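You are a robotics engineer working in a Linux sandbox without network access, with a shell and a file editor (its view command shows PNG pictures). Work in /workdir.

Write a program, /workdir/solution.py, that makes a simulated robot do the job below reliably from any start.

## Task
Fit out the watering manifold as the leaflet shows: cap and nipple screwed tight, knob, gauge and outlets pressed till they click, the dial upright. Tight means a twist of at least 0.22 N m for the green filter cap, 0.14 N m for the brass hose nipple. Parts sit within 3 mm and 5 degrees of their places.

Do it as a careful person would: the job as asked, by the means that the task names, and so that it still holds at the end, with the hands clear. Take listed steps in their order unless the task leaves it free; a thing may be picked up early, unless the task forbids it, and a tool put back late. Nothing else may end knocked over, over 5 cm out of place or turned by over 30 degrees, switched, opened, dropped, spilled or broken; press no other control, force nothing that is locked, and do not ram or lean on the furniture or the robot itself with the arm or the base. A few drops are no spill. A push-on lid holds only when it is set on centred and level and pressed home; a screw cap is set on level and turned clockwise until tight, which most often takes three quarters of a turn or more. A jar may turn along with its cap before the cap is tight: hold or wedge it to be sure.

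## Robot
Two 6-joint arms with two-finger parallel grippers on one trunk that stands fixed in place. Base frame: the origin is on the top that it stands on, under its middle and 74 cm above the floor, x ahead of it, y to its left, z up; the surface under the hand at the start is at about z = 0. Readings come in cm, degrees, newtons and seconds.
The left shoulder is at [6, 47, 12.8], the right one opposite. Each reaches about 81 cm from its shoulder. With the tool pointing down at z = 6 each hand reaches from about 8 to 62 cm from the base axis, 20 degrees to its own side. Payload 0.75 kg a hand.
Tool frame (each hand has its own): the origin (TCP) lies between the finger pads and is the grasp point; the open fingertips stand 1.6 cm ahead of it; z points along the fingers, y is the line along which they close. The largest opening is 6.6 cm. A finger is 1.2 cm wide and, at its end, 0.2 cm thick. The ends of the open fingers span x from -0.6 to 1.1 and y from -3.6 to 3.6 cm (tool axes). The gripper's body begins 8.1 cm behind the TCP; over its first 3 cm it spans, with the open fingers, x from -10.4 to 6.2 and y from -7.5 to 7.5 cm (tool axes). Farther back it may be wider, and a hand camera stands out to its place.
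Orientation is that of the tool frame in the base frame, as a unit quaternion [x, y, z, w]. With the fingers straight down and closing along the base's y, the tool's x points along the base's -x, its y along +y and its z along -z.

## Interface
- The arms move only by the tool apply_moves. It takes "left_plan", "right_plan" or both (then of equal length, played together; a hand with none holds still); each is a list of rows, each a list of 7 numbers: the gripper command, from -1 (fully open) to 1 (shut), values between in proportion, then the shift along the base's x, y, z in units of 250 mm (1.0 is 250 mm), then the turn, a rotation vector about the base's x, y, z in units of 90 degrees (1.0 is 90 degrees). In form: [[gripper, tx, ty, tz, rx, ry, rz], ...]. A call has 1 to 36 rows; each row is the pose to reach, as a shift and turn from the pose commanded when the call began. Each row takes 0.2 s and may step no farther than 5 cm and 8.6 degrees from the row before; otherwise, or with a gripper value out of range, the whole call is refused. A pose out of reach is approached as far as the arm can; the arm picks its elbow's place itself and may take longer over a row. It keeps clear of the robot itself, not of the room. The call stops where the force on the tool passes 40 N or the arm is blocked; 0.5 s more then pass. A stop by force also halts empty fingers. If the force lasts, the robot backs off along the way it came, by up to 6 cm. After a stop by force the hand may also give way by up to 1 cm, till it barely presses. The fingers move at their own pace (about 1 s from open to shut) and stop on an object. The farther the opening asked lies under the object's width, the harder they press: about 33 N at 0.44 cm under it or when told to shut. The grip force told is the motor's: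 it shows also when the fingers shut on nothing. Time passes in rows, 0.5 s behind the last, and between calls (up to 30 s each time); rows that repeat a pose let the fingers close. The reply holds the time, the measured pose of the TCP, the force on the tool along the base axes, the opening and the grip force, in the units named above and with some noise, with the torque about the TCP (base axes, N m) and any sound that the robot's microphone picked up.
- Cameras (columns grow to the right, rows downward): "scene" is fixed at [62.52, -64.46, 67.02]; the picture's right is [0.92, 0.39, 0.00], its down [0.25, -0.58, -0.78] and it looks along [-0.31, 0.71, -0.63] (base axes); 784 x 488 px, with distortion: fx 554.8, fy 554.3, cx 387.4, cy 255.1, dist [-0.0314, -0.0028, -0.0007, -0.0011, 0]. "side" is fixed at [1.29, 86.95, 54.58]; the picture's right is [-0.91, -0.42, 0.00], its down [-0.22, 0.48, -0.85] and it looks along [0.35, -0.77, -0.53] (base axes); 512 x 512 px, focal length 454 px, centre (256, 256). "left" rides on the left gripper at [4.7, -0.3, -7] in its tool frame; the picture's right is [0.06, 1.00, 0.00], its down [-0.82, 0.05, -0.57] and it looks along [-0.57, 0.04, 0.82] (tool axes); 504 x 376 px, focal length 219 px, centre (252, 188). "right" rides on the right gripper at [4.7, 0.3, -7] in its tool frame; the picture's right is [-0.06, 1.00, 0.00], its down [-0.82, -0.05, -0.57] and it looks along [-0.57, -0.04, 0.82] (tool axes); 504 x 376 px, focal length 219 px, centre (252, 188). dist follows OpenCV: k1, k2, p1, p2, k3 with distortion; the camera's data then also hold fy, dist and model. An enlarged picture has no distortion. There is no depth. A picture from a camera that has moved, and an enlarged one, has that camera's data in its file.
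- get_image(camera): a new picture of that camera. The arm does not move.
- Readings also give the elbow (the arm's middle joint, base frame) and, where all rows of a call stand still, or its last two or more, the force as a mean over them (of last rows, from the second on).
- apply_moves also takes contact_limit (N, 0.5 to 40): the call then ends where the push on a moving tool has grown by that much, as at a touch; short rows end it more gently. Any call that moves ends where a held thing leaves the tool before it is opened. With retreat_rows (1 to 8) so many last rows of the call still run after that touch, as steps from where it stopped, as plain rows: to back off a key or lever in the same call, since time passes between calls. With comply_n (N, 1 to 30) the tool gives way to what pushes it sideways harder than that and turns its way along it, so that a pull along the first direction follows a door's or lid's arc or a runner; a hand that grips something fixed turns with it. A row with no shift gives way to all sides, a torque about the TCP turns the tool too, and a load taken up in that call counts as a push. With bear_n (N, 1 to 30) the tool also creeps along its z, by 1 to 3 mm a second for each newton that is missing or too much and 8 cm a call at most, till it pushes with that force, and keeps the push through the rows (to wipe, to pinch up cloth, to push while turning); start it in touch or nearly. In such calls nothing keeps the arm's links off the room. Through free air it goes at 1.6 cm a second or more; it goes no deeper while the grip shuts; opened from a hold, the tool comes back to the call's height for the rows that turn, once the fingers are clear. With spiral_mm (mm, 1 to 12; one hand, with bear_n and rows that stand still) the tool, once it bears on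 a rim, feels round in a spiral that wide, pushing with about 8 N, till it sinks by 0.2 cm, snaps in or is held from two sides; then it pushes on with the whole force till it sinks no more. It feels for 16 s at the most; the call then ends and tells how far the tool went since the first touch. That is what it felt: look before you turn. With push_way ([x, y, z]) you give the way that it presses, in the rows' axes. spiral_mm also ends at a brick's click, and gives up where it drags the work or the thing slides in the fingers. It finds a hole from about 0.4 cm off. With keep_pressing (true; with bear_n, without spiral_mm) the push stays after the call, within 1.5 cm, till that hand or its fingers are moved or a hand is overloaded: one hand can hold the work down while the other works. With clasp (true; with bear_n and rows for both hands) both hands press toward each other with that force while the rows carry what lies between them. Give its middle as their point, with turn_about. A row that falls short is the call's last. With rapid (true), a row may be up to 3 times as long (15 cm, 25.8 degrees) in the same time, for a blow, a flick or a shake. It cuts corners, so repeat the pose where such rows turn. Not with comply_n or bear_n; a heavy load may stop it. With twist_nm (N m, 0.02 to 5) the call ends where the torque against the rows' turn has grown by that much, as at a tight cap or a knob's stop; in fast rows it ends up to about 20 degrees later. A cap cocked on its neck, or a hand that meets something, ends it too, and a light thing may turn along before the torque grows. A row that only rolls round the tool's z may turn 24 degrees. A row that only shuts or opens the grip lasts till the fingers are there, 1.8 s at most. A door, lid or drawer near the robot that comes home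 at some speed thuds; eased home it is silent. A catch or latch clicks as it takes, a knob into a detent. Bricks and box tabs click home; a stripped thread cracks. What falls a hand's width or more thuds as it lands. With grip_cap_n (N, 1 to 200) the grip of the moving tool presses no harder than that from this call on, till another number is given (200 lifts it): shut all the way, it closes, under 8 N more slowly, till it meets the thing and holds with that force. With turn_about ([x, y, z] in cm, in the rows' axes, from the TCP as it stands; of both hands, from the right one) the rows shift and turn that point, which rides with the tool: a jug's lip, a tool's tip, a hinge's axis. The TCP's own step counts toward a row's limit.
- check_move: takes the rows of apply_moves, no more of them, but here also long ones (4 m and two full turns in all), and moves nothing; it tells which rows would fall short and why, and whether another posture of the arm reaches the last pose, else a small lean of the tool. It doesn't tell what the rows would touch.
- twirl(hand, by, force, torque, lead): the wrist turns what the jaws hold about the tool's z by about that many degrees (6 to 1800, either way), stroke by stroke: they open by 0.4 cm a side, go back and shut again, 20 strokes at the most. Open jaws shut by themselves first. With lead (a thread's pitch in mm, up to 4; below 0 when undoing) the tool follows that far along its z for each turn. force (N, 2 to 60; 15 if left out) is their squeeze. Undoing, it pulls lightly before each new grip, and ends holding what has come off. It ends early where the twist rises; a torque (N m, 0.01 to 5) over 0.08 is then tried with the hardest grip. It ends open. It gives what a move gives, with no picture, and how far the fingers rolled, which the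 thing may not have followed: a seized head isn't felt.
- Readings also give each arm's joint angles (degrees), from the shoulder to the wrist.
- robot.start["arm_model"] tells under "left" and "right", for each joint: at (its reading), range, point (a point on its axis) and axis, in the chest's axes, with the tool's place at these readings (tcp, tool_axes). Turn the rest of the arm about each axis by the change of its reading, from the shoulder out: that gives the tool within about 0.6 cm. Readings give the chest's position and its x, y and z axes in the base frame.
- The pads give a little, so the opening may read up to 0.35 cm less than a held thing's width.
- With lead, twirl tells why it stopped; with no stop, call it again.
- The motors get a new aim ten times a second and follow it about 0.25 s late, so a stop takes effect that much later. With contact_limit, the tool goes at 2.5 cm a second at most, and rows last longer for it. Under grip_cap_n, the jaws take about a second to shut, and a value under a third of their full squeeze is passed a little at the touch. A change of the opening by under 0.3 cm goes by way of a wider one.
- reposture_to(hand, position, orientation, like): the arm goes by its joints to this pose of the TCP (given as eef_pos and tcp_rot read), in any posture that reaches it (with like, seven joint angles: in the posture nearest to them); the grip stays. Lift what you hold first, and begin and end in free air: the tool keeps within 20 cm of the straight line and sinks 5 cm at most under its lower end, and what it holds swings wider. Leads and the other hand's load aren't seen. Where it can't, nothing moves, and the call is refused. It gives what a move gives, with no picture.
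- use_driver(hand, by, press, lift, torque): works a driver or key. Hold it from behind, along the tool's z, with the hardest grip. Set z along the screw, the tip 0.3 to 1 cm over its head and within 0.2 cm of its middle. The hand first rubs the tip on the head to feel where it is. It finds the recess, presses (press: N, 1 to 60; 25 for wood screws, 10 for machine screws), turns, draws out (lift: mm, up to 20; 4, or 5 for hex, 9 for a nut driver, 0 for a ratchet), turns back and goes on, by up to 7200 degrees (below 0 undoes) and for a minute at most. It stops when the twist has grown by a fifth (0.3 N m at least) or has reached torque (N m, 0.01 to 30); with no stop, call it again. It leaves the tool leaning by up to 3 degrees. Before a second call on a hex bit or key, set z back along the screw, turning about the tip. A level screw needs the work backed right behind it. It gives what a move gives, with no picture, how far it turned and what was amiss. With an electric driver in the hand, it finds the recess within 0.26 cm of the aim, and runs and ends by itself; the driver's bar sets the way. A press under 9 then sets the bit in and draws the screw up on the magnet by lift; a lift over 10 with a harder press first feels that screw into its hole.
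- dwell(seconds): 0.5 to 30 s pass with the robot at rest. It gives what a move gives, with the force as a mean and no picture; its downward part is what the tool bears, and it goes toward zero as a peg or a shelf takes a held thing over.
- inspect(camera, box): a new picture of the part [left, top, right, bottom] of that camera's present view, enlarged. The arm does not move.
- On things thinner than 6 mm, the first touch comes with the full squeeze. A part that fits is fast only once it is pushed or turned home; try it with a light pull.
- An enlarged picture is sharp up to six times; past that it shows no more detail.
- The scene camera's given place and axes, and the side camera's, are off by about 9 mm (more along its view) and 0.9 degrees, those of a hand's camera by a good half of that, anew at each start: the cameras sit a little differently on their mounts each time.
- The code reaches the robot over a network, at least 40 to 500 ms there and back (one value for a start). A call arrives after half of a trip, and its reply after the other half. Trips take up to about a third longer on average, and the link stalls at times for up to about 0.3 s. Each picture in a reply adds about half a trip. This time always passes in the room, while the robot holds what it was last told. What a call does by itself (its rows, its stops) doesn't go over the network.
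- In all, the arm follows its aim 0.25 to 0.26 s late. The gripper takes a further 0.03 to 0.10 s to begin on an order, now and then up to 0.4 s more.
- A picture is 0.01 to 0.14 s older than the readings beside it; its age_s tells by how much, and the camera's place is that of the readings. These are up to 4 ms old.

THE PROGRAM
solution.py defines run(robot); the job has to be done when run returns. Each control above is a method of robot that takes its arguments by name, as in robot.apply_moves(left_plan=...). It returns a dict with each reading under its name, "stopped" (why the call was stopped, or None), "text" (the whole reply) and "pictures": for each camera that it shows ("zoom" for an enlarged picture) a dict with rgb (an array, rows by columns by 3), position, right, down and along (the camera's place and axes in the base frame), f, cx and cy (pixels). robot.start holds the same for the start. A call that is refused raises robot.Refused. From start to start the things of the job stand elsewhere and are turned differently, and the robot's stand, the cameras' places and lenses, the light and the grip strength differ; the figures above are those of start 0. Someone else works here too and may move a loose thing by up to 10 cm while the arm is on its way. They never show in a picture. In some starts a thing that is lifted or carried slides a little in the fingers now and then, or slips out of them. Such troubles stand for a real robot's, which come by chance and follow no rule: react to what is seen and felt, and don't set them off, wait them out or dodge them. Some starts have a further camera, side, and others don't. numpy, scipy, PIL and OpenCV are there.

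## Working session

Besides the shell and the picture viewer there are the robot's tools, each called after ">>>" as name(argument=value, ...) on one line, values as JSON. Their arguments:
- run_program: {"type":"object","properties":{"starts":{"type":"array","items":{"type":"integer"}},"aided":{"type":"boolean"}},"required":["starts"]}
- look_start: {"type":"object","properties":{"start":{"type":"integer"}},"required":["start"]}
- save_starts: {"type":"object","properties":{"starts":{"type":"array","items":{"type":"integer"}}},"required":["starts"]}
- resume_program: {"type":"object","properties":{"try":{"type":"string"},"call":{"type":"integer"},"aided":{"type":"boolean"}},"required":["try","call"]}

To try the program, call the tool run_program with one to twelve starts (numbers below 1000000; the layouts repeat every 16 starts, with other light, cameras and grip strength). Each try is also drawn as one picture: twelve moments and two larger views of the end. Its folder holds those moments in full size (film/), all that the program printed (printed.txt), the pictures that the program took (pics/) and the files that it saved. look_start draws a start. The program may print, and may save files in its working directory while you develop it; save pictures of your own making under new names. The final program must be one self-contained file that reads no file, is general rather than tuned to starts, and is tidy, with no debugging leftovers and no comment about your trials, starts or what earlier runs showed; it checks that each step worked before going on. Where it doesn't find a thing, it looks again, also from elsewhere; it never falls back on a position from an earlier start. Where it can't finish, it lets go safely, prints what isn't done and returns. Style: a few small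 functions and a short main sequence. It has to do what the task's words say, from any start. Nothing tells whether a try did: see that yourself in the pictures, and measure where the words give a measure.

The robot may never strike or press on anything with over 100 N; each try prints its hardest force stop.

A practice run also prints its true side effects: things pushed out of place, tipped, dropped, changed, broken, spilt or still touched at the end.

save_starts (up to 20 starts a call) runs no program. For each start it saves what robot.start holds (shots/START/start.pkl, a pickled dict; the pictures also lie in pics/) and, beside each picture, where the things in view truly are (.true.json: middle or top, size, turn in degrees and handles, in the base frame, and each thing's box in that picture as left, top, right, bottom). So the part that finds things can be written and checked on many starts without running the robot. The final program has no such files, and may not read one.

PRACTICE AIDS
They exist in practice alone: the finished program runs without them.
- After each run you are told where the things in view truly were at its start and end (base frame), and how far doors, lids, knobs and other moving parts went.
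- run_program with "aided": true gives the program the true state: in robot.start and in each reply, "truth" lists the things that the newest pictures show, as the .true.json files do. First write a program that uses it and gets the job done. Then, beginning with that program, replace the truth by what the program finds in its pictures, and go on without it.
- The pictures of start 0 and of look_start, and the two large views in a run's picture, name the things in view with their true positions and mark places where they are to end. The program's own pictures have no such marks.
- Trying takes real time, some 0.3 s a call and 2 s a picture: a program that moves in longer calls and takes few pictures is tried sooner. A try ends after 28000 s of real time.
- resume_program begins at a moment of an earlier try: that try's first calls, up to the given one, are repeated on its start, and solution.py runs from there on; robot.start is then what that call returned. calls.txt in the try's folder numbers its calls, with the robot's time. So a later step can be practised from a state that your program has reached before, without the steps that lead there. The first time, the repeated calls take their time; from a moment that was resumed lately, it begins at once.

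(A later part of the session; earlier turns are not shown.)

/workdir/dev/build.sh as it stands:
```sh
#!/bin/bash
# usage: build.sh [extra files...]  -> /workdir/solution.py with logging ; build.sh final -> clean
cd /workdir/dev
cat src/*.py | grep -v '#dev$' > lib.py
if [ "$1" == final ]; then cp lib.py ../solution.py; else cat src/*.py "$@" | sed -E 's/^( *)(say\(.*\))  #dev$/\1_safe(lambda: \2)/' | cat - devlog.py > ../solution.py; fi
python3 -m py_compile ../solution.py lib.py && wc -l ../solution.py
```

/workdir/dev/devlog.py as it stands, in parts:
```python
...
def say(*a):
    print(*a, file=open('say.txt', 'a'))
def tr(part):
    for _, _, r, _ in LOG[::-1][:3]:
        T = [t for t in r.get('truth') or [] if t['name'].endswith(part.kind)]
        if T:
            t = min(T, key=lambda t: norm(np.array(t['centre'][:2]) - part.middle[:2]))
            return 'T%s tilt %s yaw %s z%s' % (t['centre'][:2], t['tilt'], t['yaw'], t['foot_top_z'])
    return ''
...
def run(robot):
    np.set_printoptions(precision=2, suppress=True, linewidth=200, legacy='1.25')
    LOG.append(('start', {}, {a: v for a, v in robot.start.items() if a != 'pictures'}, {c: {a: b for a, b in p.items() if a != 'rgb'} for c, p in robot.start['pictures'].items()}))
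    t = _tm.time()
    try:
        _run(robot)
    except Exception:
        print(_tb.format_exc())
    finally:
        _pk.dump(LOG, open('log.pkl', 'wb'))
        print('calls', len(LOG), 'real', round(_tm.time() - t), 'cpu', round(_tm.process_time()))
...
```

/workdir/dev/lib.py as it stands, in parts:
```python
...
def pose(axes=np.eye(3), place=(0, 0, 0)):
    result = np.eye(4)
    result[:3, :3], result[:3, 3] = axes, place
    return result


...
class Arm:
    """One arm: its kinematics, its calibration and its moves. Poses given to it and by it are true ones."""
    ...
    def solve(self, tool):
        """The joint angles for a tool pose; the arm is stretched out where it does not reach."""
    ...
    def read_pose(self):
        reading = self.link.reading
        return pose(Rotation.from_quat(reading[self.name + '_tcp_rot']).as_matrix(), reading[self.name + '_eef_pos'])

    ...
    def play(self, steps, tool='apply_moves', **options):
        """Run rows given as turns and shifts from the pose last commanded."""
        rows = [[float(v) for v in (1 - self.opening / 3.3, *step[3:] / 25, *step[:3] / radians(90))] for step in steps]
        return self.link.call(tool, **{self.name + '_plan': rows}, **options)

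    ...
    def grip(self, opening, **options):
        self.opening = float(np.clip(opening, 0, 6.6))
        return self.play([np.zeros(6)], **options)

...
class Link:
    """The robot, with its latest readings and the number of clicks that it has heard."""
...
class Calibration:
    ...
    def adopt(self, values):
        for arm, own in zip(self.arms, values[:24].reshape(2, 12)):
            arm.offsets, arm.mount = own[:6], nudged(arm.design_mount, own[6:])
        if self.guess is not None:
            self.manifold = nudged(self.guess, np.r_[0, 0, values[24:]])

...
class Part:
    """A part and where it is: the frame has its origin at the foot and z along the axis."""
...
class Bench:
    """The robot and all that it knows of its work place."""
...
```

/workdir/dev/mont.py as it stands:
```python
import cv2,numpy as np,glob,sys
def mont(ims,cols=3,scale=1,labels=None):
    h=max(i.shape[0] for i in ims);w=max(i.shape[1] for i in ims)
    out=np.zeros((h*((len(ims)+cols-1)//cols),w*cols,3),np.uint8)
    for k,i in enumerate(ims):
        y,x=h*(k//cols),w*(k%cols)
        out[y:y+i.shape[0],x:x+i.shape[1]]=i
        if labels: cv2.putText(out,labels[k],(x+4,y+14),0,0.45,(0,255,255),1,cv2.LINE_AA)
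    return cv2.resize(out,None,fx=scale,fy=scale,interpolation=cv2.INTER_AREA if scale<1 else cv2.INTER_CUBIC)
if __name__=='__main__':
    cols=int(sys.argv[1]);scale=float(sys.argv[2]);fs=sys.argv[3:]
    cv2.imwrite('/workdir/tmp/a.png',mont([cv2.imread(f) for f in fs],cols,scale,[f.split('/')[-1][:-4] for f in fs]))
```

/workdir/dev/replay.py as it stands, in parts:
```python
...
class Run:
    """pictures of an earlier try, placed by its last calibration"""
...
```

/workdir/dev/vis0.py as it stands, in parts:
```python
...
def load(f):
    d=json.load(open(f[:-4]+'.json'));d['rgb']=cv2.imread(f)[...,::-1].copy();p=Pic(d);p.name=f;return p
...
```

```bash
cd /workdir/dev; python3 - <<'E'
from replay import *
R=Run('020_start13')
for i in (138,139,140):
    print(i,R.L[i][0],{k:v for k,v in R.L[i][2].items() if k.startswith('left') or k not in('text','truth') and not k.startswith('right')})
print(R.L[139][2]['text'])
print(np.array(R.L[139][1]['left_plan']))
import collections
C=collections.Counter()
for d in ('020_start13','020_start2'):
  for name,k,r,_ in Run(d).L[1:]:
    for key in r: C[key]+=1
print(C)
E
```

```text
138 apply_moves {'stopped': None, 'time_s': 270.0, 'left_eef_pos': [46.43, 13.52, 3.53], 'left_tcp_rot': [0.11, 0.988, 0.009, 0.107], 'left_force': [0.2, -0.5, -5.6], 'left_moment': [-0.1, -0.23, -0.04], 'left_width': 4.23, 'left_finger_force': 32.5, 'left_joint angles': [42.7, 33.4, 0.0, 79.2, -9.4, 58.4, 34.2], 'left_elbow': [21.98, 32.25, 34.75], "left joints allow a turn about the tool's z of": [210.0, -140.0], 'chest position': [0.02, 0.01, 12.82], 'chest axes': [[1.0, 0.0, 0.0], [0.0, 1.0, 0.0], [0.0, 0.0, 1.0]]}
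139 apply_moves {'stopped': None, 'time_s': 274.0, 'left_eef_pos': [31.16, 4.0, 27.24], 'left_tcp_rot': [-0.361, 0.928, 0.019, 0.095], 'left_force': [-0.6, -1.2, -0.3], 'left_moment': [0.14, 0.13, -0.02], 'left_width': 4.23, 'left_finger_force': 32.9, 'left_joint angles': [64.1, 44.2, 0.0, 11.9, -13.3, 124.4, 99.0], 'left_elbow': [16.9, 24.41, 30.2], 'left hand out of reach, approached as far as the arm can': 'row 13 (row 13: joint 5 at its end (1 is at the shoulder); short by 0.9 cm and 3.0 degrees)', "left joints allow a turn about the tool's z of": [270.0, -70.0], 'chest position': [0.02, 0.01, 12.82], 'chest axes': [[1.0, 0.0, 0.0], [0.0, 1.0, 0.0], [0.0, 0.0, 1.0]]}
140 apply_moves {'stopped': None, 'time_s': 275.0, 'left_eef_pos': [31.2, 3.96, 27.1], 'left_tcp_rot': [-0.362, 0.927, 0.02, 0.095], 'left_force': [1.2, -1.8, -1.5], 'left_moment': [-0.1, -0.07, 0.02], 'left_width': 4.23, 'left_finger_force': 33.2, 'left_joint angles': [64.1, 44.1, 0.0, 12.5, -13.3, 124.1, 99.3], 'left_elbow': [16.86, 24.43, 30.34], 'left hand out of reach, approached as far as the arm can': 'row 1 (row 1: the arm is stretched; short by 0.6 cm and 0.0 degrees)', "left joints allow a turn about the tool's z of": [270.0, -70.0], 'chest position': [0.02, 0.01, 12.82], 'chest axes': [[1.0, 0.0, 0.0], [0.0, 1.0, 0.0], [0.0, 0.0, 1.0]]}
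time_s: 274.0
left_eef_pos: [31.16, 4.0, 27.24]
left_tcp_rot: [-0.361, 0.928, 0.019, 0.095]
left_force: [-0.6, -1.2, -0.3]
left_moment: [0.14, 0.13, -0.02]
left_width: 4.23
left_finger_force: 32.9
left_joint angles: [64.1, 44.2, 0.0, 11.9, -13.3, 124.4, 99.0]
left_elbow: [16.9, 24.41, 30.2]
left hand out of reach, approached as far as the arm can: row 13 (row 13: joint 5 at its end (1 is at the shoulder); short by 0.9 cm and 3.0 degrees)
right_eef_pos: [29.81, -50.51, 26.15]
right_tcp_rot: [-0.004, 1.0, -0.011, -0.002]
right_force: [0.1, 0.6, -0.2]
right_moment: [-0.03, -0.02, -0.02]
right_width: 6.62
right_finger_force: 0.0
right_joint angles: [-7.3, -22.0, 0.0, 105.8, -1.3, 96.4, -8.0]
right_elbow: [0.37, -46.25, 42.77]
left joints allow a turn about the tool's z of: [270.0, -70.0]
chest position: [0.02, 0.01, 12.82]
chest axes: [[1.0, 0.0, 0.0], [0.0, 1.0, 0.0], [0.0, 0.0, 1.0]]
[[ 1.    0.04 -0.03  0.16  0.   -0.    0.  ]
 [ 1.    0.07 -0.05  0.32  0.01 -0.01  0.01]
 [ 1.    0.07 -0.05  0.48  0.01 -0.01  0.01]
 [ 1.    0.06 -0.04  0.64  0.01 -0.01  0.02]
 [ 1.    0.03 -0.02  0.8   0.   -0.    0.02]
 [ 1.   -0.02 -0.02  0.9  -0.    0.    0.05]
 [ 1.   -0.11 -0.08  0.9  -0.02  0.01  0.13]
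 [ 1.   -0.19 -0.14  0.9  -0.03  0.02  0.22]
 [ 1.   -0.28 -0.2   0.9  -0.03  0.03  0.3 ]
 [ 1.   -0.38 -0.25  0.89 -0.04  0.03  0.39]
 [ 1.   -0.47 -0.3   0.89 -0.05  0.03  0.47]
 [ 1.   -0.57 -0.34  0.89 -0.05  0.03  0.55]
 [ 1.   -0.66 -0.37  0.89 -0.06  0.03  0.64]
 [ 1.   -0.76 -0.4   0.89 -0.06  0.02  0.72]
 [ 1.   -0.86 -0.43  0.89 -0.07  0.01  0.8 ]
 [ 1.   -0.95 -0.44  0.89 -0.07 -0.    0.89]
 [ 1.   -1.01 -0.47  0.84 -0.08 -0.01  0.94]
 [ 1.   -0.99 -0.52  0.69 -0.08 -0.01  0.94]
 [ 1.   -0.98 -0.56  0.53 -0.08 -0.01  0.93]
 [ 1.   -0.97 -0.58  0.37 -0.08 -0.01  0.93]
 [ 1.   -0.98 -0.58  0.2  -0.08 -0.01  0.92]
 [ 1.   -0.98 -0.57  0.13 -0.08 -0.01  0.92]
 [ 1.   -0.98 -0.57  0.1  -0.08 -0.01  0.92]]
Counter({'stopped': 2708, 'text': 2708, 'truth': 2708, 'time_s': 1725, 'left_eef_pos': 1725, 'left_tcp_rot': 1725, 'left_force': 1725, 'left_moment': 1725, 'left_width': 1725, 'left_finger_force': 1725, 'left_joint angles': 1725, 'left_elbow': 1725, 'right_eef_pos': 1725, 'right_tcp_rot': 1725, 'right_force': 1725, 'right_moment': 1725, 'right_width': 1725, 'right_finger_force': 1725, 'right_joint angles': 1725, 'right_elbow': 1725, 'chest position': 1725, 'chest axes': 1725, "left joints allow a turn about the tool's z of": 891, "right joints allow a turn about the tool's z of": 814, 'stops so far': 615, 'taken': 567, 'left_mean force': 338, 'right_mean force': 338, 'fingers rolled': 20, 'strokes': 20, '3.06 times; it has an f, cx and cy of its own': 20, 'heard': 17, '1.47 times; it has an f, cx and cy of its own': 13, '2.98 times; it has an f, cx and cy of its own': 10, '2.77 times; it has an f, cx and cy of its own': 10, '3.13 times; it has an f, cx and cy of its own': 10, 'stopped in row 4 (left hand)': 9, '3.11 times; it has an f, cx and cy of its own': 9, '2.85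 times; it has an f, cx and cy of its own': 8, '1.79 times; it has an f, cx and cy of its own': 8, '3.16 times; it has an f, cx and cy of its own': 8, '2.80 times; it has an f, cx and cy of its own': 8, '1.46 times; it has an f, cx and cy of its own': 8, '3.08 times; it has an f, cx and cy of its own': 7, '2.89 times; it has an f, cx and cy of its own': 7, '2.32 times; it has an f, cx and cy of its own': 7, '2.83 times; it has an f, cx and cy of its own': 6, '2.96 times; it has an f, cx and cy of its own': 6, '3.03 times; it has an f, cx and cy of its own': 6, '2.91 times; it has an f, cx and cy of its own': 5, '3.01 times; it has an f, cx and cy of its own': 5, '1.94 times; it has an f, cx and cy of its own': 5, '2.51 times; it has an f, cx and cy of its own': 5, '2.31 times; it has an f, cx and cy of its own': 5, '2.61 times; it has an f, cx and cy of its own': 5, '2.25 times; it has an f, cx and cy of its own': 5, '2.14 times; it has an f, cx and cy of its own': 5, '2.24 times; it has an f, cx and cy of its own': 5, '2.88 times; it has an f, cx and cy of its own': 5, '1.48 times; it has an f, cx and cy of its own': 5, '1.49 times; it has an f, cx and cy of its own': 5, '2.29 times; it has an f, cx and cy of its own': 4, '2.63 times; it has an f, cx and cy of its own': 4, '2.02 times; it has an f, cx and cy of its own': 4, '2.87 times; it has an f, cx and cy of its own': 4, '2.86 times; it has an f, cx and cy of its own': 4, '2.48 times; it has an f, cx and cy of its own': 4, '2.59 times; it has an f, cx and cy of its own': 4, '3.07 times; it has an f, cx and cy of its own': 4, '1.74 times; it has an f, cx and cy of its own': 4, '2.28 times; it has an f, cx and cy of its own': 4, '1.77 times; it has an f, cx and cy of its own': 4, '1.81 times; it has an f, cx and cy of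 its own': 4, '2.35 times; it has an f, cx and cy of its own': 4, '2.41 times; it has an f, cx and cy of its own': 3, '2.01 times; it has an f, cx and cy of its own': 3, '2.75 times; it has an f, cx and cy of its own': 3, '2.52 times; it has an f, cx and cy of its own': 3, '2.60 times; it has an f, cx and cy of its own': 3, '2.94 times; it has an f, cx and cy of its own': 3, '3.02 times; it has an f, cx and cy of its own': 3, '3.15 times; it has an f, cx and cy of its own': 3, 'stopped in row 2 (left hand)': 3, '2.93 times; it has an f, cx and cy of its own': 3, '3.21 times; it has an f, cx and cy of its own': 3, '3.00 times; it has an f, cx and cy of its own': 3, '1.73 times; it has an f, cx and cy of its own': 3, '2.15 times; it has an f, cx and cy of its own': 3, '2.54 times; it has an f, cx and cy of its own': 3, '1.76 times; it has an f, cx and cy of its own': 3, '1.80 times; it has an f, cx and cy of its own': 3, '2.82 times; it has an f, cx and cy of its own': 3, '2.68 times; it has an f, cx and cy of its own': 3, '2.17 times; it has an f, cx and cy of its own': 3, '1.95 times; it has an f, cx and cy of its own': 3, '3.84 times; it has an f, cx and cy of its own': 2, '2.27 times; it has an f, cx and cy of its own': 2, '2.58 times; it has an f, cx and cy of its own': 2, '1.99 times; it has an f, cx and cy of its own': 2, '2.04 times; it has an f, cx and cy of its own': 2, 'left hand out of reach, approached as far as the arm can': 2, '1.78 times; it has an f, cx and cy of its own': 2, '2.81 times; it has an f, cx and cy of its own': 2, '2.79 times; it has an f, cx and cy of its own': 2, '2.90 times; it has an f, cx and cy of its own': 2, 'stopped in row 3 (left hand)': 2, '2.92 times; it has an f, cx and cy of its own': 2, '2.95 times; it has an f, cx and cy of its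 own': 2, '3.04 times; it has an f, cx and cy of its own': 2, '3.19 times; it has an f, cx and cy of its own': 2, '2.30 times; it has an f, cx and cy of its own': 2, '3.27 times; it has an f, cx and cy of its own': 2, '2.47 times; it has an f, cx and cy of its own': 2, '1.75 times; it has an f, cx and cy of its own': 2, '2.46 times; it has an f, cx and cy of its own': 2, '2.10 times; it has an f, cx and cy of its own': 2, '2.16 times; it has an f, cx and cy of its own': 2, '1.83 times; it has an f, cx and cy of its own': 2, '2.34 times; it has an f, cx and cy of its own': 2, '2.03 times; it has an f, cx and cy of its own': 2, '2.72 times; it has an f, cx and cy of its own': 2, '2.74 times; it has an f, cx and cy of its own': 2, '2.26 times; it has an f, cx and cy of its own': 2, '2.20 times; it has an f, cx and cy of its own': 2, '1.93 times; it has an f, cx and cy of its own': 2, '2.21 times; it has an f, cx and cy of its own': 2, '3.85 times; it has an f, cx and cy of its own': 1, '2.37 times; it has an f, cx and cy of its own': 1, '2.70 times; it has an f, cx and cy of its own': 1, '2.57 times; it has an f, cx and cy of its own': 1, '1.69 times; it has an f, cx and cy of its own': 1, '1.65 times; it has an f, cx and cy of its own': 1, 'stopped in row 14 (left hand)': 1, '2.65 times; it has an f, cx and cy of its own': 1, 'stopped in row 5 (left hand)': 1, '3.34 times; it has an f, cx and cy of its own': 1, '3.24 times; it has an f, cx and cy of its own': 1, '2.69 times; it has an f, cx and cy of its own': 1, '3.42 times; it has an f, cx and cy of its own': 1, '3.36 times; it has an f, cx and cy of its own': 1, '3.62 times; it has an f, cx and cy of its own': 1, '3.17 times; it has an f, cx and cy of its own': 1, '2.13 times; it has an f, cx and cy of its own': 1, '3.88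 times; it has an f, cx and cy of its own': 1, '1.86 times; it has an f, cx and cy of its own': 1, '2.44 times; it has an f, cx and cy of its own': 1, '2.49 times; it has an f, cx and cy of its own': 1, '3.25 times; it has an f, cx and cy of its own': 1, '2.71 times; it has an f, cx and cy of its own': 1, '2.07 times; it has an f, cx and cy of its own': 1, '2.11 times; it has an f, cx and cy of its own': 1, 'stopped in row 13 (left hand)': 1, '2.73 times; it has an f, cx and cy of its own': 1, '3.29 times; it has an f, cx and cy of its own': 1, '2.36 times; it has an f, cx and cy of its own': 1, '1.88 times; it has an f, cx and cy of its own': 1, '1.87 times; it has an f, cx and cy of its own': 1, '2.23 times; it has an f, cx and cy of its own': 1, '2.00 times; it has an f, cx and cy of its own': 1, '1.50 times; it has an f, cx and cy of its own': 1, '1.36 times; it has an f, cx and cy of its own': 1, '1.43 times; it has an f, cx and cy of its own': 1, '1.96 times; it has an f, cx and cy of its own': 1, '2.33 times; it has an f, cx and cy of its own': 1})
```

```bash
cd /workdir/dev; cat > z1.py <<'E'

def run(robot):
    link = Link(robot); arm = Arm(link, 'left'); arm.opening = 0
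    KIND='cap'
    part = Part(KIND, pose(place=(36.5, 15.4, 6)))
    axis = arm.read_pose()[:3, 2]
    def roll(angle, drop=0, pace=20, **o):
        n = int(abs(angle) / radians(pace)) + 1
        return arm.play([np.r_[angle * axis, -drop * Z] * (k + 1) / n for k in range(n)], **o)
    def at(): return arm.solve(arm.read_pose())[5]
    def log(w, r):
        say(w, 't', r['time_s'], 'roll %.1f' % np.degrees(at()), 'pos', r['left_eef_pos'], 'F', r['left_force'], 'M', r['left_moment'], 'w', r['left_width'], r['left_finger_force'], tr(part), (r['stopped'] or '')[:60], r.get('heard') or '')
    for s in range(6):
        log('shut', arm.grip(0, grip_cap_n=10))
        a = radians(165) - at()
        r = roll(a, .2 * a / 2 / np.pi, twist_nm=.15); log('turn', r)
        if r['stopped']: break
        log('open', arm.grip(part.width + .8))
        log('back', roll(-radians(165) - at()))
    log('open', arm.grip(part.width + .8))
    log('back', roll(-radians(60) - at()))
    log('shut', arm.grip(0, grip_cap_n=200))
    for k in range(40):
        r = roll(radians(2)); log('step', r)
        if r.get('heard'): break
E
./build.sh z1.py
```

```text
1500 ../solution.py
```

>>> resume_program(try="020_start13", call=242, aided=true)

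```text
start 13: the program ran to its end; ended at 502 s after 0 calls; force stops 0; side effects: filter cap is still touched; picture: runs/021_start13/film.png
truly, at the start (base frame, cm): yellow filter screen middle [22.3, 16.0, 2.9], turned 13.0 degrees; orange seal ring middle [22.1, 0.4, 0.3], turned 35.0 degrees; green filter cap middle [45.8, 14.1, 2.4], turned -99.0 degrees; brass hose nipple middle [28.6, 12.2, 2.1], turned -86.0 degrees; black tap knob middle [46.5, 26.0, 1.7], turned -17.0 degrees; pressure gauge middle [18.8, 37.7, 2.0], turned 19.0 degrees; white blanking plug middle [48.0, -31.5, 1.5], turned 40.0 degrees; white blanking plug middle [34.6, -36.0, 1.5], turned -157.0 degrees; red dripper middle [31.5, -2.0, 2.9], turned 156.0 degrees; red dripper middle [16.9, 7.1, 2.1], turned -132.0 degrees; red dripper middle [22.5, -9.3, 2.1], turned -4.0 degrees; blue mister middle [42.4, -22.6, 4.2], turned -86.0 degrees; blue mister middle [47.2, -16.7, 4.2], turned -86.0 degrees; blue mister middle [47.6, -22.3, 4.2], turned -86.0 degrees; outlet block middle [39.6, -20.0, 0.9], turned -86.0 degrees; manifold leaflet middle [62.5, 10.1, 13.3], turned -92.0 degrees
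truly, at the end (base frame, cm): yellow filter screen middle [36.5, 15.3, 5.9], turned 12.0 degrees; orange seal ring middle [36.4, 15.5, 5.5], turned 34.0 degrees; green filter cap middle [36.5, 15.4, 8.5], turned -43.0 degrees; brass hose nipple middle [28.6, 12.2, 2.1], turned -86.0 degrees; black tap knob middle [46.5, 26.0, 1.7], turned -17.0 degrees; pressure gauge middle [18.8, 37.7, 2.0], turned 19.0 degrees; white blanking plug middle [48.0, -31.5, 1.5], turned 40.0 degrees; white blanking plug middle [34.6, -36.0, 1.5], turned -157.0 degrees; red dripper middle [31.5, -2.0, 2.9], turned 156.0 degrees; red dripper middle [16.9, 7.1, 2.1], turned -132.0 degrees; red dripper middle [22.5, -9.3, 2.1], turned -4.0 degrees; blue mister middle [42.4, -22.6, 4.2], turned -86.0 degrees; blue mister middle [47.2, -16.7, 4.2], turned -86.0 degrees; blue mister middle [47.6, -22.3, 4.2], turned -86.0 degrees; eye nut middle [26.5, -48.5, 1.8], turned 0.0 degrees; manifold leaflet middle [62.5, 10.1, 13.3], turned -92.0 degrees
Traceback (most recent call last):
  File "solution.py", line 1492, in run
    _run(robot)
    ~~~~^^^^^^^
  File "solution.py", line 1441, in run
    link = Link(robot); arm = Arm(link, 'left'); arm.opening = 0
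                              ~~~^^^^^^^^^^^^^^
  File "solution.py", line 379, in __init__
    self.design_mount = self.mount = inv(self.read_pose()) @ camera_pose(link.reading['pictures'][name])
                                                                         ~~~~~~~~~~~~~~~~~~~~~~~~^^^^^^
KeyError: 'left'

calls 1 real 0 cpu 1
```

```bash
cd /workdir/dev; cat > res.py <<'E'

def resumed(robot, name):
    d = '/workdir/runs/' + name
    L = _pk.load(open(d + '/log.pkl', 'rb'))
    class R:
        Refused = robot.Refused
        def __getattr__(s, k): return getattr(robot, k)
    r = R(); r.start = dict(L[0][2]); r.start['pictures'] = {c: dict(p, rgb=np.zeros((376, 504, 3), np.uint8)) for c, p in L[0][3].items()}
    bench = Bench(r)
    bench.calibration.guess, bench.calibration.values = _pk.load(open(d + '/cal.pkl', 'rb'))
    bench.calibration.adopt(bench.calibration.values)
    bench.link.reading = robot.start
    for a in bench.arms:
        if robot.start[a.name + '_finger_force'] > 3: a.opening = 0
        else: a.opening = a.width
    return bench
E
sed -i "s/    link = Link(robot); arm = Arm(link, 'left'); arm.opening = 0/    bench = resumed(robot, '020_start13'); arm = bench.arms[0]/" z1.py
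sed -i "s/for c, p in robot.start\['pictures'\].items()}))/for c, p in robot.start.get('pictures', {}).items()}))/" devlog.py
./build.sh res.py z1.py
```

```text
1516 ../solution.py
```

>>> resume_program(try="020_start13", call=242, aided=true)

```text
start 13: the program ran to its end; ended at 575 s after 57 calls; force stops 0; side effects: filter cap is still touched; picture: runs/022_start13/film.png
truly, at the start (base frame, cm): yellow filter screen middle [22.3, 16.0, 2.9], turned 13.0 degrees; orange seal ring middle [22.1, 0.4, 0.3], turned 35.0 degrees; green filter cap middle [45.8, 14.1, 2.4], turned -99.0 degrees; brass hose nipple middle [28.6, 12.2, 2.1], turned -86.0 degrees; black tap knob middle [46.5, 26.0, 1.7], turned -17.0 degrees; pressure gauge middle [18.8, 37.7, 2.0], turned 19.0 degrees; white blanking plug middle [48.0, -31.5, 1.5], turned 40.0 degrees; white blanking plug middle [34.6, -36.0, 1.5], turned -157.0 degrees; red dripper middle [31.5, -2.0, 2.9], turned 156.0 degrees; red dripper middle [16.9, 7.1, 2.1], turned -132.0 degrees; red dripper middle [22.5, -9.3, 2.1], turned -4.0 degrees; blue mister middle [42.4, -22.6, 4.2], turned -86.0 degrees; blue mister middle [47.2, -16.7, 4.2], turned -86.0 degrees; blue mister middle [47.6, -22.3, 4.2], turned -86.0 degrees; outlet block middle [39.6, -20.0, 0.9], turned -86.0 degrees; manifold leaflet middle [62.5, 10.1, 13.3], turned -92.0 degrees
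truly, at the end (base frame, cm): orange seal ring middle [36.4, 15.5, 5.4], turned 34.0 degrees; green filter cap middle [36.5, 15.4, 7.7], turned -60.0 degrees; brass hose nipple middle [28.6, 12.2, 2.1], turned -86.0 degrees; black tap knob middle [46.5, 26.0, 1.7], turned -17.0 degrees; pressure gauge middle [18.8, 37.7, 2.0], turned 19.0 degrees; white blanking plug middle [34.6, -36.0, 1.5], turned -157.0 degrees; red dripper middle [31.5, -2.0, 2.9], turned 156.0 degrees; red dripper middle [16.9, 7.1, 2.1], turned -132.0 degrees; red dripper middle [22.5, -9.3, 2.1], turned -4.0 degrees; blue mister middle [42.4, -22.6, 4.2], turned -86.0 degrees; blue mister middle [47.2, -16.7, 4.2], turned -86.0 degrees; eye nut middle [26.5, -48.5, 1.8], turned 0.0 degrees; fitting block middle [41.5, 39.5, 0.9], turned -90.0 degrees; dark slat middle [33.0, -45.5, 0.8], turned -92.0 degrees; manifold leaflet middle [62.5, 10.1, 13.3], turned -92.0 degrees; eye nut middle [26.5, -41.5, 1.8], turned 0.0 degrees
calls 58 real 116 cpu 1
```

```bash
cd /workdir/runs; cat $(ls -d 0*_start13 | tail -1)/say.txt | cut -c1-230
```

```text
shut t 502.6 roll -45.5 pos [36.32, 14.63, 9.51] F [1.7, -1.6, 3.3] M [0.1, 0.19, 0.01] w 4.62 11.5 T[36.5, 15.4] tilt 0 yaw -42.0 z[6.4, 10.4]  
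turn t 505.4 roll 164.8 pos [36.44, 14.55, 9.27] F [3.4, -4.0, 3.0] M [0.26, 0.13, 0.04] w 4.62 11.6 T[36.5, 15.4] tilt 0 yaw 108.0 z[6.2, 10.2]  
open t 506.3 roll 164.9 pos [36.41, 14.79, 9.21] F [-1.9, 2.2, 0.3] M [-0.22, -0.09, 0.01] w 5.54 0.0 T[36.5, 15.4] tilt 0 yaw 108.0 z[6.2, 10.2]  
back t 510.3 roll -164.5 pos [36.26, 14.98, 8.92] F [-4.8, 6.3, -1.0] M [-0.17, -0.1, 0.03] w 5.54 0.0 T[36.5, 15.4] tilt 0 yaw 108.0 z[6.2, 10.2]  
shut t 511.7 roll -164.7 pos [36.21, 14.91, 8.94] F [-3.8, 4.4, -0.4] M [-0.05, -0.25, -0.08] w 4.65 7.6 T[36.5, 15.4] tilt 0 yaw 108.0 z[6.2, 10.2]  
turn t 517.3 roll 164.3 pos [36.23, 14.68, 8.81] F [-2.1, 2.1, -0.9] M [-0.05, -0.15, 0.08] w 4.65 7.5 T[36.5, 15.4] tilt 0 yaw 137.0 z[6.0, 10.0]  
open t 518.2 roll 164.8 pos [36.25, 14.7, 8.8] F [1.3, -0.3, 2.0] M [0.03, 0.17, 0.02] w 5.55 0.1 T[36.5, 15.4] tilt 0 yaw 137.0 z[6.0, 10.0]  
back t 522.2 roll -164.5 pos [36.17, 14.88, 8.65] F [-1.9, 2.2, -0.9] M [0.1, 0.09, 0.05] w 5.55 0.1 T[36.5, 15.4] tilt 0 yaw 137.0 z[6.0, 10.0]  
shut t 523.6 roll -165.0 pos [36.19, 14.9, 8.68] F [-5.4, 5.4, -0.2] M [-0.07, -0.28, -0.03] w 4.62 9.1 T[36.5, 15.4] tilt 0 yaw 137.0 z[6.0, 10.0]  
turn t 528.8 roll 164.6 pos [36.17, 14.69, 8.58] F [-2.9, 2.1, -0.5] M [-0.03, -0.17, 0.03] w 4.62 9.2 T[36.5, 15.4] tilt 0 yaw 168.0 z[5.8, 9.8]  
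open t 529.8 roll 165.0 pos [36.19, 14.71, 8.58] F [-1.0, 1.1, 0.3] M [-0.05, 0.02, 0.04] w 5.55 0.1 T[36.5, 15.4] tilt 0 yaw 167.0 z[5.8, 9.8]  
back t 533.8 roll -164.7 pos [36.26, 14.95, 8.51] F [-4.7, 5.6, -2.0] M [-0.14, -0.17, -0.06] w 5.55 0.2 T[36.5, 15.4] tilt 0 yaw 167.0 z[5.8, 9.8]  
shut t 535.3 roll -165.0 pos [36.2, 14.88, 8.54] F [0.5, -1.0, 3.3] M [0.07, 0.35, 0.02] w 4.67 8.1 T[36.5, 15.4] tilt 0 yaw 167.0 z[5.8, 9.8]  
   STOP stopped in row 14 (left hand): the torque grew by the amount asked; the commanded pose is now the measured one call 15
turn t 539.1 roll 71.8 pos [36.72, 15.26, 8.44] F [-3.3, 7.1, 0.8] M [-0.16, -0.15, -0.17] w 4.54 3.8 T[36.5, 15.4] tilt 0 yaw -52.0 z[5.7, 9.7] stopped in row 14 (left hand): the torque grew by the amount 
open t 540.1 roll 70.5 pos [36.4, 14.6, 8.47] F [-3.0, 2.7, -0.5] M [-0.07, -0.21, -0.04] w 5.49 0.1 T[36.5, 15.4] tilt 0 yaw -52.0 z[5.7, 9.7]  
back t 542.0 roll -60.7 pos [36.33, 14.8, 8.52] F [-5.5, 6.4, -1.2] M [-0.1, -0.17, -0.03] w 5.49 0.1 T[36.5, 15.4] tilt 0 yaw -52.0 z[5.7, 9.7]  
shut t 543.5 roll -60.8 pos [36.34, 14.55, 8.54] F [-4.6, 5.1, 0.7] M [-0.68, -0.41, -0.07] w 4.55 33.1 T[36.5, 15.4] tilt 0 yaw -52.0 z[5.7, 9.7]  
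step t 544.3 roll -60.6 pos [36.33, 14.54, 8.53] F [-4.1, 4.3, -0.1] M [-0.31, -0.29, 0.17] w 4.55 32.8 T[36.5, 15.4] tilt 0 yaw -52.0 z[5.7, 9.7]  
step t 545.1 roll -58.7 pos [36.29, 14.54, 8.52] F [-1.6, 0.6, 3.4] M [-0.18, -0.2, 0.25] w 4.49 31.8 T[36.5, 15.4] tilt 0 yaw -52.0 z[5.7, 9.7]  
step t 545.9 roll -57.3 pos [36.28, 14.55, 8.52] F [-2.6, 3.4, -1.6] M [-0.04, -0.06, 0.3] w 4.45 31.3 T[36.5, 15.4] tilt 0 yaw -52.0 z[5.7, 9.7]  
step t 546.6 roll -55.8 pos [36.33, 14.56, 8.52] F [-1.7, 0.7, -0.8] M [0.2, 0.09, 0.4] w 4.46 31.0 T[36.5, 15.4] tilt 0 yaw -52.0 z[5.7, 9.7]  
step t 547.4 roll -54.5 pos [36.35, 14.55, 8.53] F [1.3, -2.1, -0.7] M [0.23, 0.07, 0.51] w 4.45 30.8 T[36.5, 15.4] tilt 0 yaw -52.0 z[5.7, 9.7]  
step t 548.2 roll -53.4 pos [36.38, 14.55, 8.52] F [-0.5, -1.5, 1.5] M [0.05, 0.22, 0.65] w 4.45 30.8 T[36.5, 15.4] tilt 0 yaw -52.0 z[5.7, 9.7]  
step t 549.0 roll -51.9 pos [36.4, 14.54, 8.52] F [2.0, -5.4, 3.1] M [0.05, 0.24, 0.75] w 4.45 29.8 T[36.5, 15.4] tilt 0 yaw -53.0 z[5.7, 9.7]  
step t 549.7 roll -50.2 pos [36.42, 14.58, 8.53] F [-2.7, 1.5, 1.1] M [-0.21, -0.15, 0.75] w 4.45 30.6 T[36.5, 15.4] tilt 0 yaw -54.0 z[5.7, 9.7]  
step t 550.5 roll -48.5 pos [36.44, 14.57, 8.53] F [-1.8, -0.5, -0.7] M [-0.08, -0.11, 0.81] w 4.45 30.6 T[36.5, 15.4] tilt 0 yaw -55.0 z[5.7, 9.7]  
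step t 551.3 roll -46.8 pos [36.43, 14.57, 8.53] F [-2.5, 0.3, -0.5] M [-0.23, -0.28, 0.87] w 4.45 30.5 T[36.5, 15.4] tilt 0 yaw -56.0 z[5.7, 9.7]  
step t 552.1 roll -45.5 pos [36.43, 14.56, 8.53] F [2.1, -6.4, 4.4] M [0.23, 0.1, 1.0] w 4.45 31.1 T[36.5, 15.4] tilt 0 yaw -56.0 z[5.7, 9.7]  
step t 552.9 roll -42.8 pos [36.35, 14.54, 8.51] F [-3.1, -0.2, -0.2] M [-0.3, -0.23, 0.92] w 4.46 32.0 T[36.5, 15.4] tilt 0 yaw -57.0 z[5.7, 9.7]  
step t 553.6 roll -40.9 pos [36.27, 14.54, 8.48] F [-1.7, -1.0, 3.0] M [-0.2, -0.2, 0.93] w 4.52 32.6 T[36.5, 15.4] tilt 0 yaw -57.0 z[5.7, 9.7]  
step t 554.4 roll -38.8 pos [36.21, 14.56, 8.51] F [-4.7, 1.7, 0.1] M [-0.25, -0.24, 0.88] w 4.53 32.7 T[36.5, 15.4] tilt 0 yaw -57.0 z[5.7, 9.7]  
step t 555.2 roll -37.1 pos [36.14, 14.58, 8.48] F [-1.1, -2.1, 6.2] M [-0.02, 0.01, 0.97] w 4.53 33.1 T[36.5, 15.4] tilt 0 yaw -57.0 z[5.7, 9.7]  
step t 556.0 roll -33.3 pos [36.02, 14.64, 8.48] F [-4.7, 3.5, 7.3] M [-0.12, -0.17, 0.58] w 4.53 32.9 T[36.5, 15.4] tilt 0 yaw -57.0 z[5.7, 9.7]  
step t 556.7 roll -32.5 pos [36.0, 14.67, 8.48] F [-4.4, -0.9, 6.7] M [0.48, 0.04, 0.86] w 4.49 32.6 T[36.5, 15.4] tilt 0 yaw -58.0 z[5.7, 9.7]  
step t 557.5 roll -28.5 pos [35.86, 14.76, 8.48] F [-8.7, 6.8, 5.5] M [0.02, -0.2, 0.53] w 4.45 30.4 T[36.5, 15.4] tilt 0 yaw -58.0 z[5.7, 9.7]  
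step t 558.3 roll -27.3 pos [35.82, 14.79, 8.48] F [-6.1, 3.7, 10.7] M [0.36, 0.2, 0.71] w 4.41 29.4 T[36.5, 15.4] tilt 0 yaw -58.0 z[5.7, 9.7]  
step t 559.1 roll -25.5 pos [35.78, 14.82, 8.48] F [-6.1, 3.5, 10.6] M [0.34, 0.15, 0.72] w 4.4 29.2 T[36.5, 15.4] tilt 0 yaw -58.0 z[5.7, 9.7]  
step t 559.9 roll -24.7 pos [35.76, 14.84, 8.47] F [-9.8, 7.2, 10.5] M [0.1, -0.2, 0.86] w 4.41 28.7 T[36.5, 15.4] tilt 0 yaw -58.0 z[5.7, 9.7]  
step t 560.6 roll -23.0 pos [35.71, 14.89, 8.48] F [-10.2, 6.4, 9.7] M [0.16, -0.17, 0.95] w 4.41 28.3 T[36.5, 15.4] tilt 0 yaw -58.0 z[5.7, 9.7]  
step t 561.4 roll -20.7 pos [35.66, 14.93, 8.48] F [-9.6, 6.0, 11.2] M [0.13, -0.16, 0.95] w 4.41 28.6 T[36.5, 15.4] tilt 0 yaw -58.0 z[5.7, 9.7]  
step t 562.2 roll -19.3 pos [35.63, 14.94, 8.47] F [-12.5, 8.9, 9.0] M [0.12, -0.21, 0.98] w 4.41 28.2 T[36.5, 15.4] tilt 0 yaw -58.0 z[5.7, 9.7]  
step t 563.0 roll -16.0 pos [35.58, 15.05, 8.48] F [-13.2, 9.8, 8.9] M [0.44, 0.16, 0.86] w 4.37 27.8 T[36.5, 15.4] tilt 0 yaw -58.0 z[5.7, 9.7]  
step t 563.7 roll -15.5 pos [35.6, 15.04, 8.47] F [-12.3, 9.3, 10.0] M [0.32, 0.19, 1.05] w 4.37 26.9 T[36.5, 15.4] tilt 0 yaw -58.0 z[5.7, 9.7]  
step t 564.5 roll -11.9 pos [35.73, 15.01, 8.45] F [-4.4, 4.2, 6.9] M [0.37, 0.43, 0.46] w 4.43 31.2 T[36.5, 15.4] tilt 0 yaw -59.0 z[5.7, 9.7]  
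step t 565.3 roll -8.9 pos [35.81, 14.96, 8.44] F [-9.3, 6.2, 6.8] M [0.25, 0.25, 0.63] w 4.41 29.1 T[36.5, 15.4] tilt 0 yaw -59.0 z[5.7, 9.7]  
step t 566.1 roll -6.9 pos [35.88, 14.96, 8.45] F [-7.2, 4.8, 7.5] M [0.42, 0.16, 0.63] w 4.43 29.7 T[36.5, 15.4] tilt 0 yaw -59.0 z[5.7, 9.7]  
step t 566.8 roll -6.2 pos [35.91, 14.95, 8.45] F [-8.9, 6.9, 1.1] M [0.34, 0.13, 0.85] w 4.44 29.4 T[36.5, 15.4] tilt 0 yaw -59.0 z[5.7, 9.7]  
step t 567.6 roll -4.5 pos [35.95, 14.9, 8.46] F [-8.0, 5.3, 1.9] M [0.44, 0.08, 0.92] w 4.47 30.5 T[36.5, 15.4] tilt 0 yaw -59.0 z[5.7, 9.7]  
step t 568.4 roll -3.5 pos [35.99, 14.89, 8.45] F [-7.8, 3.3, 3.5] M [0.46, -0.04, 1.07] w 4.44 31.1 T[36.5, 15.4] tilt 0 yaw -59.0 z[5.7, 9.7]  
step t 569.2 roll -1.6 pos [35.98, 14.93, 8.45] F [-9.1, 8.8, 8.6] M [0.21, -0.24, 0.89] w 4.43 30.7 T[36.5, 15.4] tilt 0 yaw -59.0 z[5.7, 9.7]  
step t 570.0 roll 1.9 pos [35.95, 15.09, 8.43] F [-7.1, 5.7, 10.0] M [0.23, -0.01, 0.89] w 4.36 28.2 T[36.5, 15.4] tilt 0 yaw -59.0 z[5.7, 9.7]  
step t 570.7 roll 3.5 pos [35.93, 15.14, 8.45] F [-8.3, 6.7, 8.8] M [0.11, -0.13, 0.9] w 4.35 27.4 T[36.5, 15.4] tilt 0 yaw -59.0 z[5.7, 9.7]  
step t 571.5 roll 5.7 pos [35.91, 15.22, 8.43] F [-10.2, 7.3, 10.9] M [0.15, -0.07, 0.9] w 4.31 26.4 T[36.5, 15.4] tilt 0 yaw -59.0 z[5.7, 9.7]  
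step t 572.3 roll 7.1 pos [35.89, 15.27, 8.43] F [-12.7, 12.8, 9.5] M [-0.06, -0.3, 1.0] w 4.31 26.6 T[36.5, 15.4] tilt 0 yaw -59.0 z[5.7, 9.7]  
step t 573.1 roll 8.5 pos [35.89, 15.31, 8.44] F [-13.4, 13.2, 8.3] M [-0.09, -0.29, 1.09] w 4.3 32.9 T[36.5, 15.4] tilt 0 yaw -60.0 z[5.7, 9.7]  
step t 573.8 roll 9.5 pos [35.88, 15.35, 8.44] F [-13.8, 11.6, 10.9] M [-0.11, -0.33, 1.24] w 4.3 32.6 T[36.5, 15.4] tilt 0 yaw -60.0 z[5.7, 9.7]  
step t 574.6 roll 11.4 pos [35.86, 15.39, 8.45] F [-12.8, 11.5, 11.8] M [0.04, -0.17, 1.27] w 4.34 33.0 T[36.5, 15.4] tilt 0 yaw -60.0 z[5.7, 9.7]  
```

```bash
cd /workdir/dev; grep -n -B2 -A1 twirl ../runs/020_start13/calls.txt | sed -n 12,20p; sed -n 200,211p ../runs/020_start13/say.txt | cut -c1-200
sed -i "s/KIND='cap'/KIND='nipple'/; s/(36.5, 15.4, 6)/(36.5, 26.2, 5)/; s/range(40)/range(30)/; s/twist_nm=.15/twist_nm=.12/" z1.py; ./build.sh res.py z1.py
```

```text
--
483-483 1303.2 s apply_moves
484-484 1305.2 s apply_moves
485:485 1372.9 s twirl
486:486 1452.9 s twirl
487:487 1498.2 s twirl
488:488 1525.4 s twirl
489:489 1527.5 s twirl
490:490 1529.6 s twirl
  at [ 0.01  0.08 -0.03]
  width 2.72 T[28.6, 12.4] tilt 0 yaw -87.0 z[0.0, 4.2]
   held 0.78 0.60  [ 0.11 -0.03  0.07] [-0.02  0.01  0.02] w 2.72 T[36.9, 25.8] tilt 2 yaw -86.0 z[10.1, 14.4]
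   held 0.79 0.78  [ 0.05 -0.01  0.06] [ 0.01 -0.01 -0.02] w 2.72 T[36.6, 26.3] tilt 0 yaw -87.0 z[7.3, 11.5]
   manifold 0.64 [-0.07 -0.03  0.03]
  miss [0.35 0.28 0.48] [-0.11 -0.02 -1.07]
   held 0.78 0.64  [ 0.06  0.01 -0.06] [ 0. -0. -0.] w 2.72 T[36.5, 26.2] tilt 0 yaw -86.0 z[6.2, 10.4]
   manifold 0.63 [-0.07 -0.05  0.03]
  miss [-0.17 -0.08 -0.44] [0.04 0.02 0.04]
  bear4 0.61 0 T[36.5, 26.2] tilt 0 yaw -86.0 z[5.2, 9.4]
  in 0.61 0 T[36.5, 26.2] tilt 0 yaw -86.0 z[5.2, 9.4]
  twirl 491.0 7 [] [36.08 26.21  7.11] T[36.5, 26.2] tilt 0 yaw 146.0 z[4.9, 9.1]
1516 ../solution.py
```

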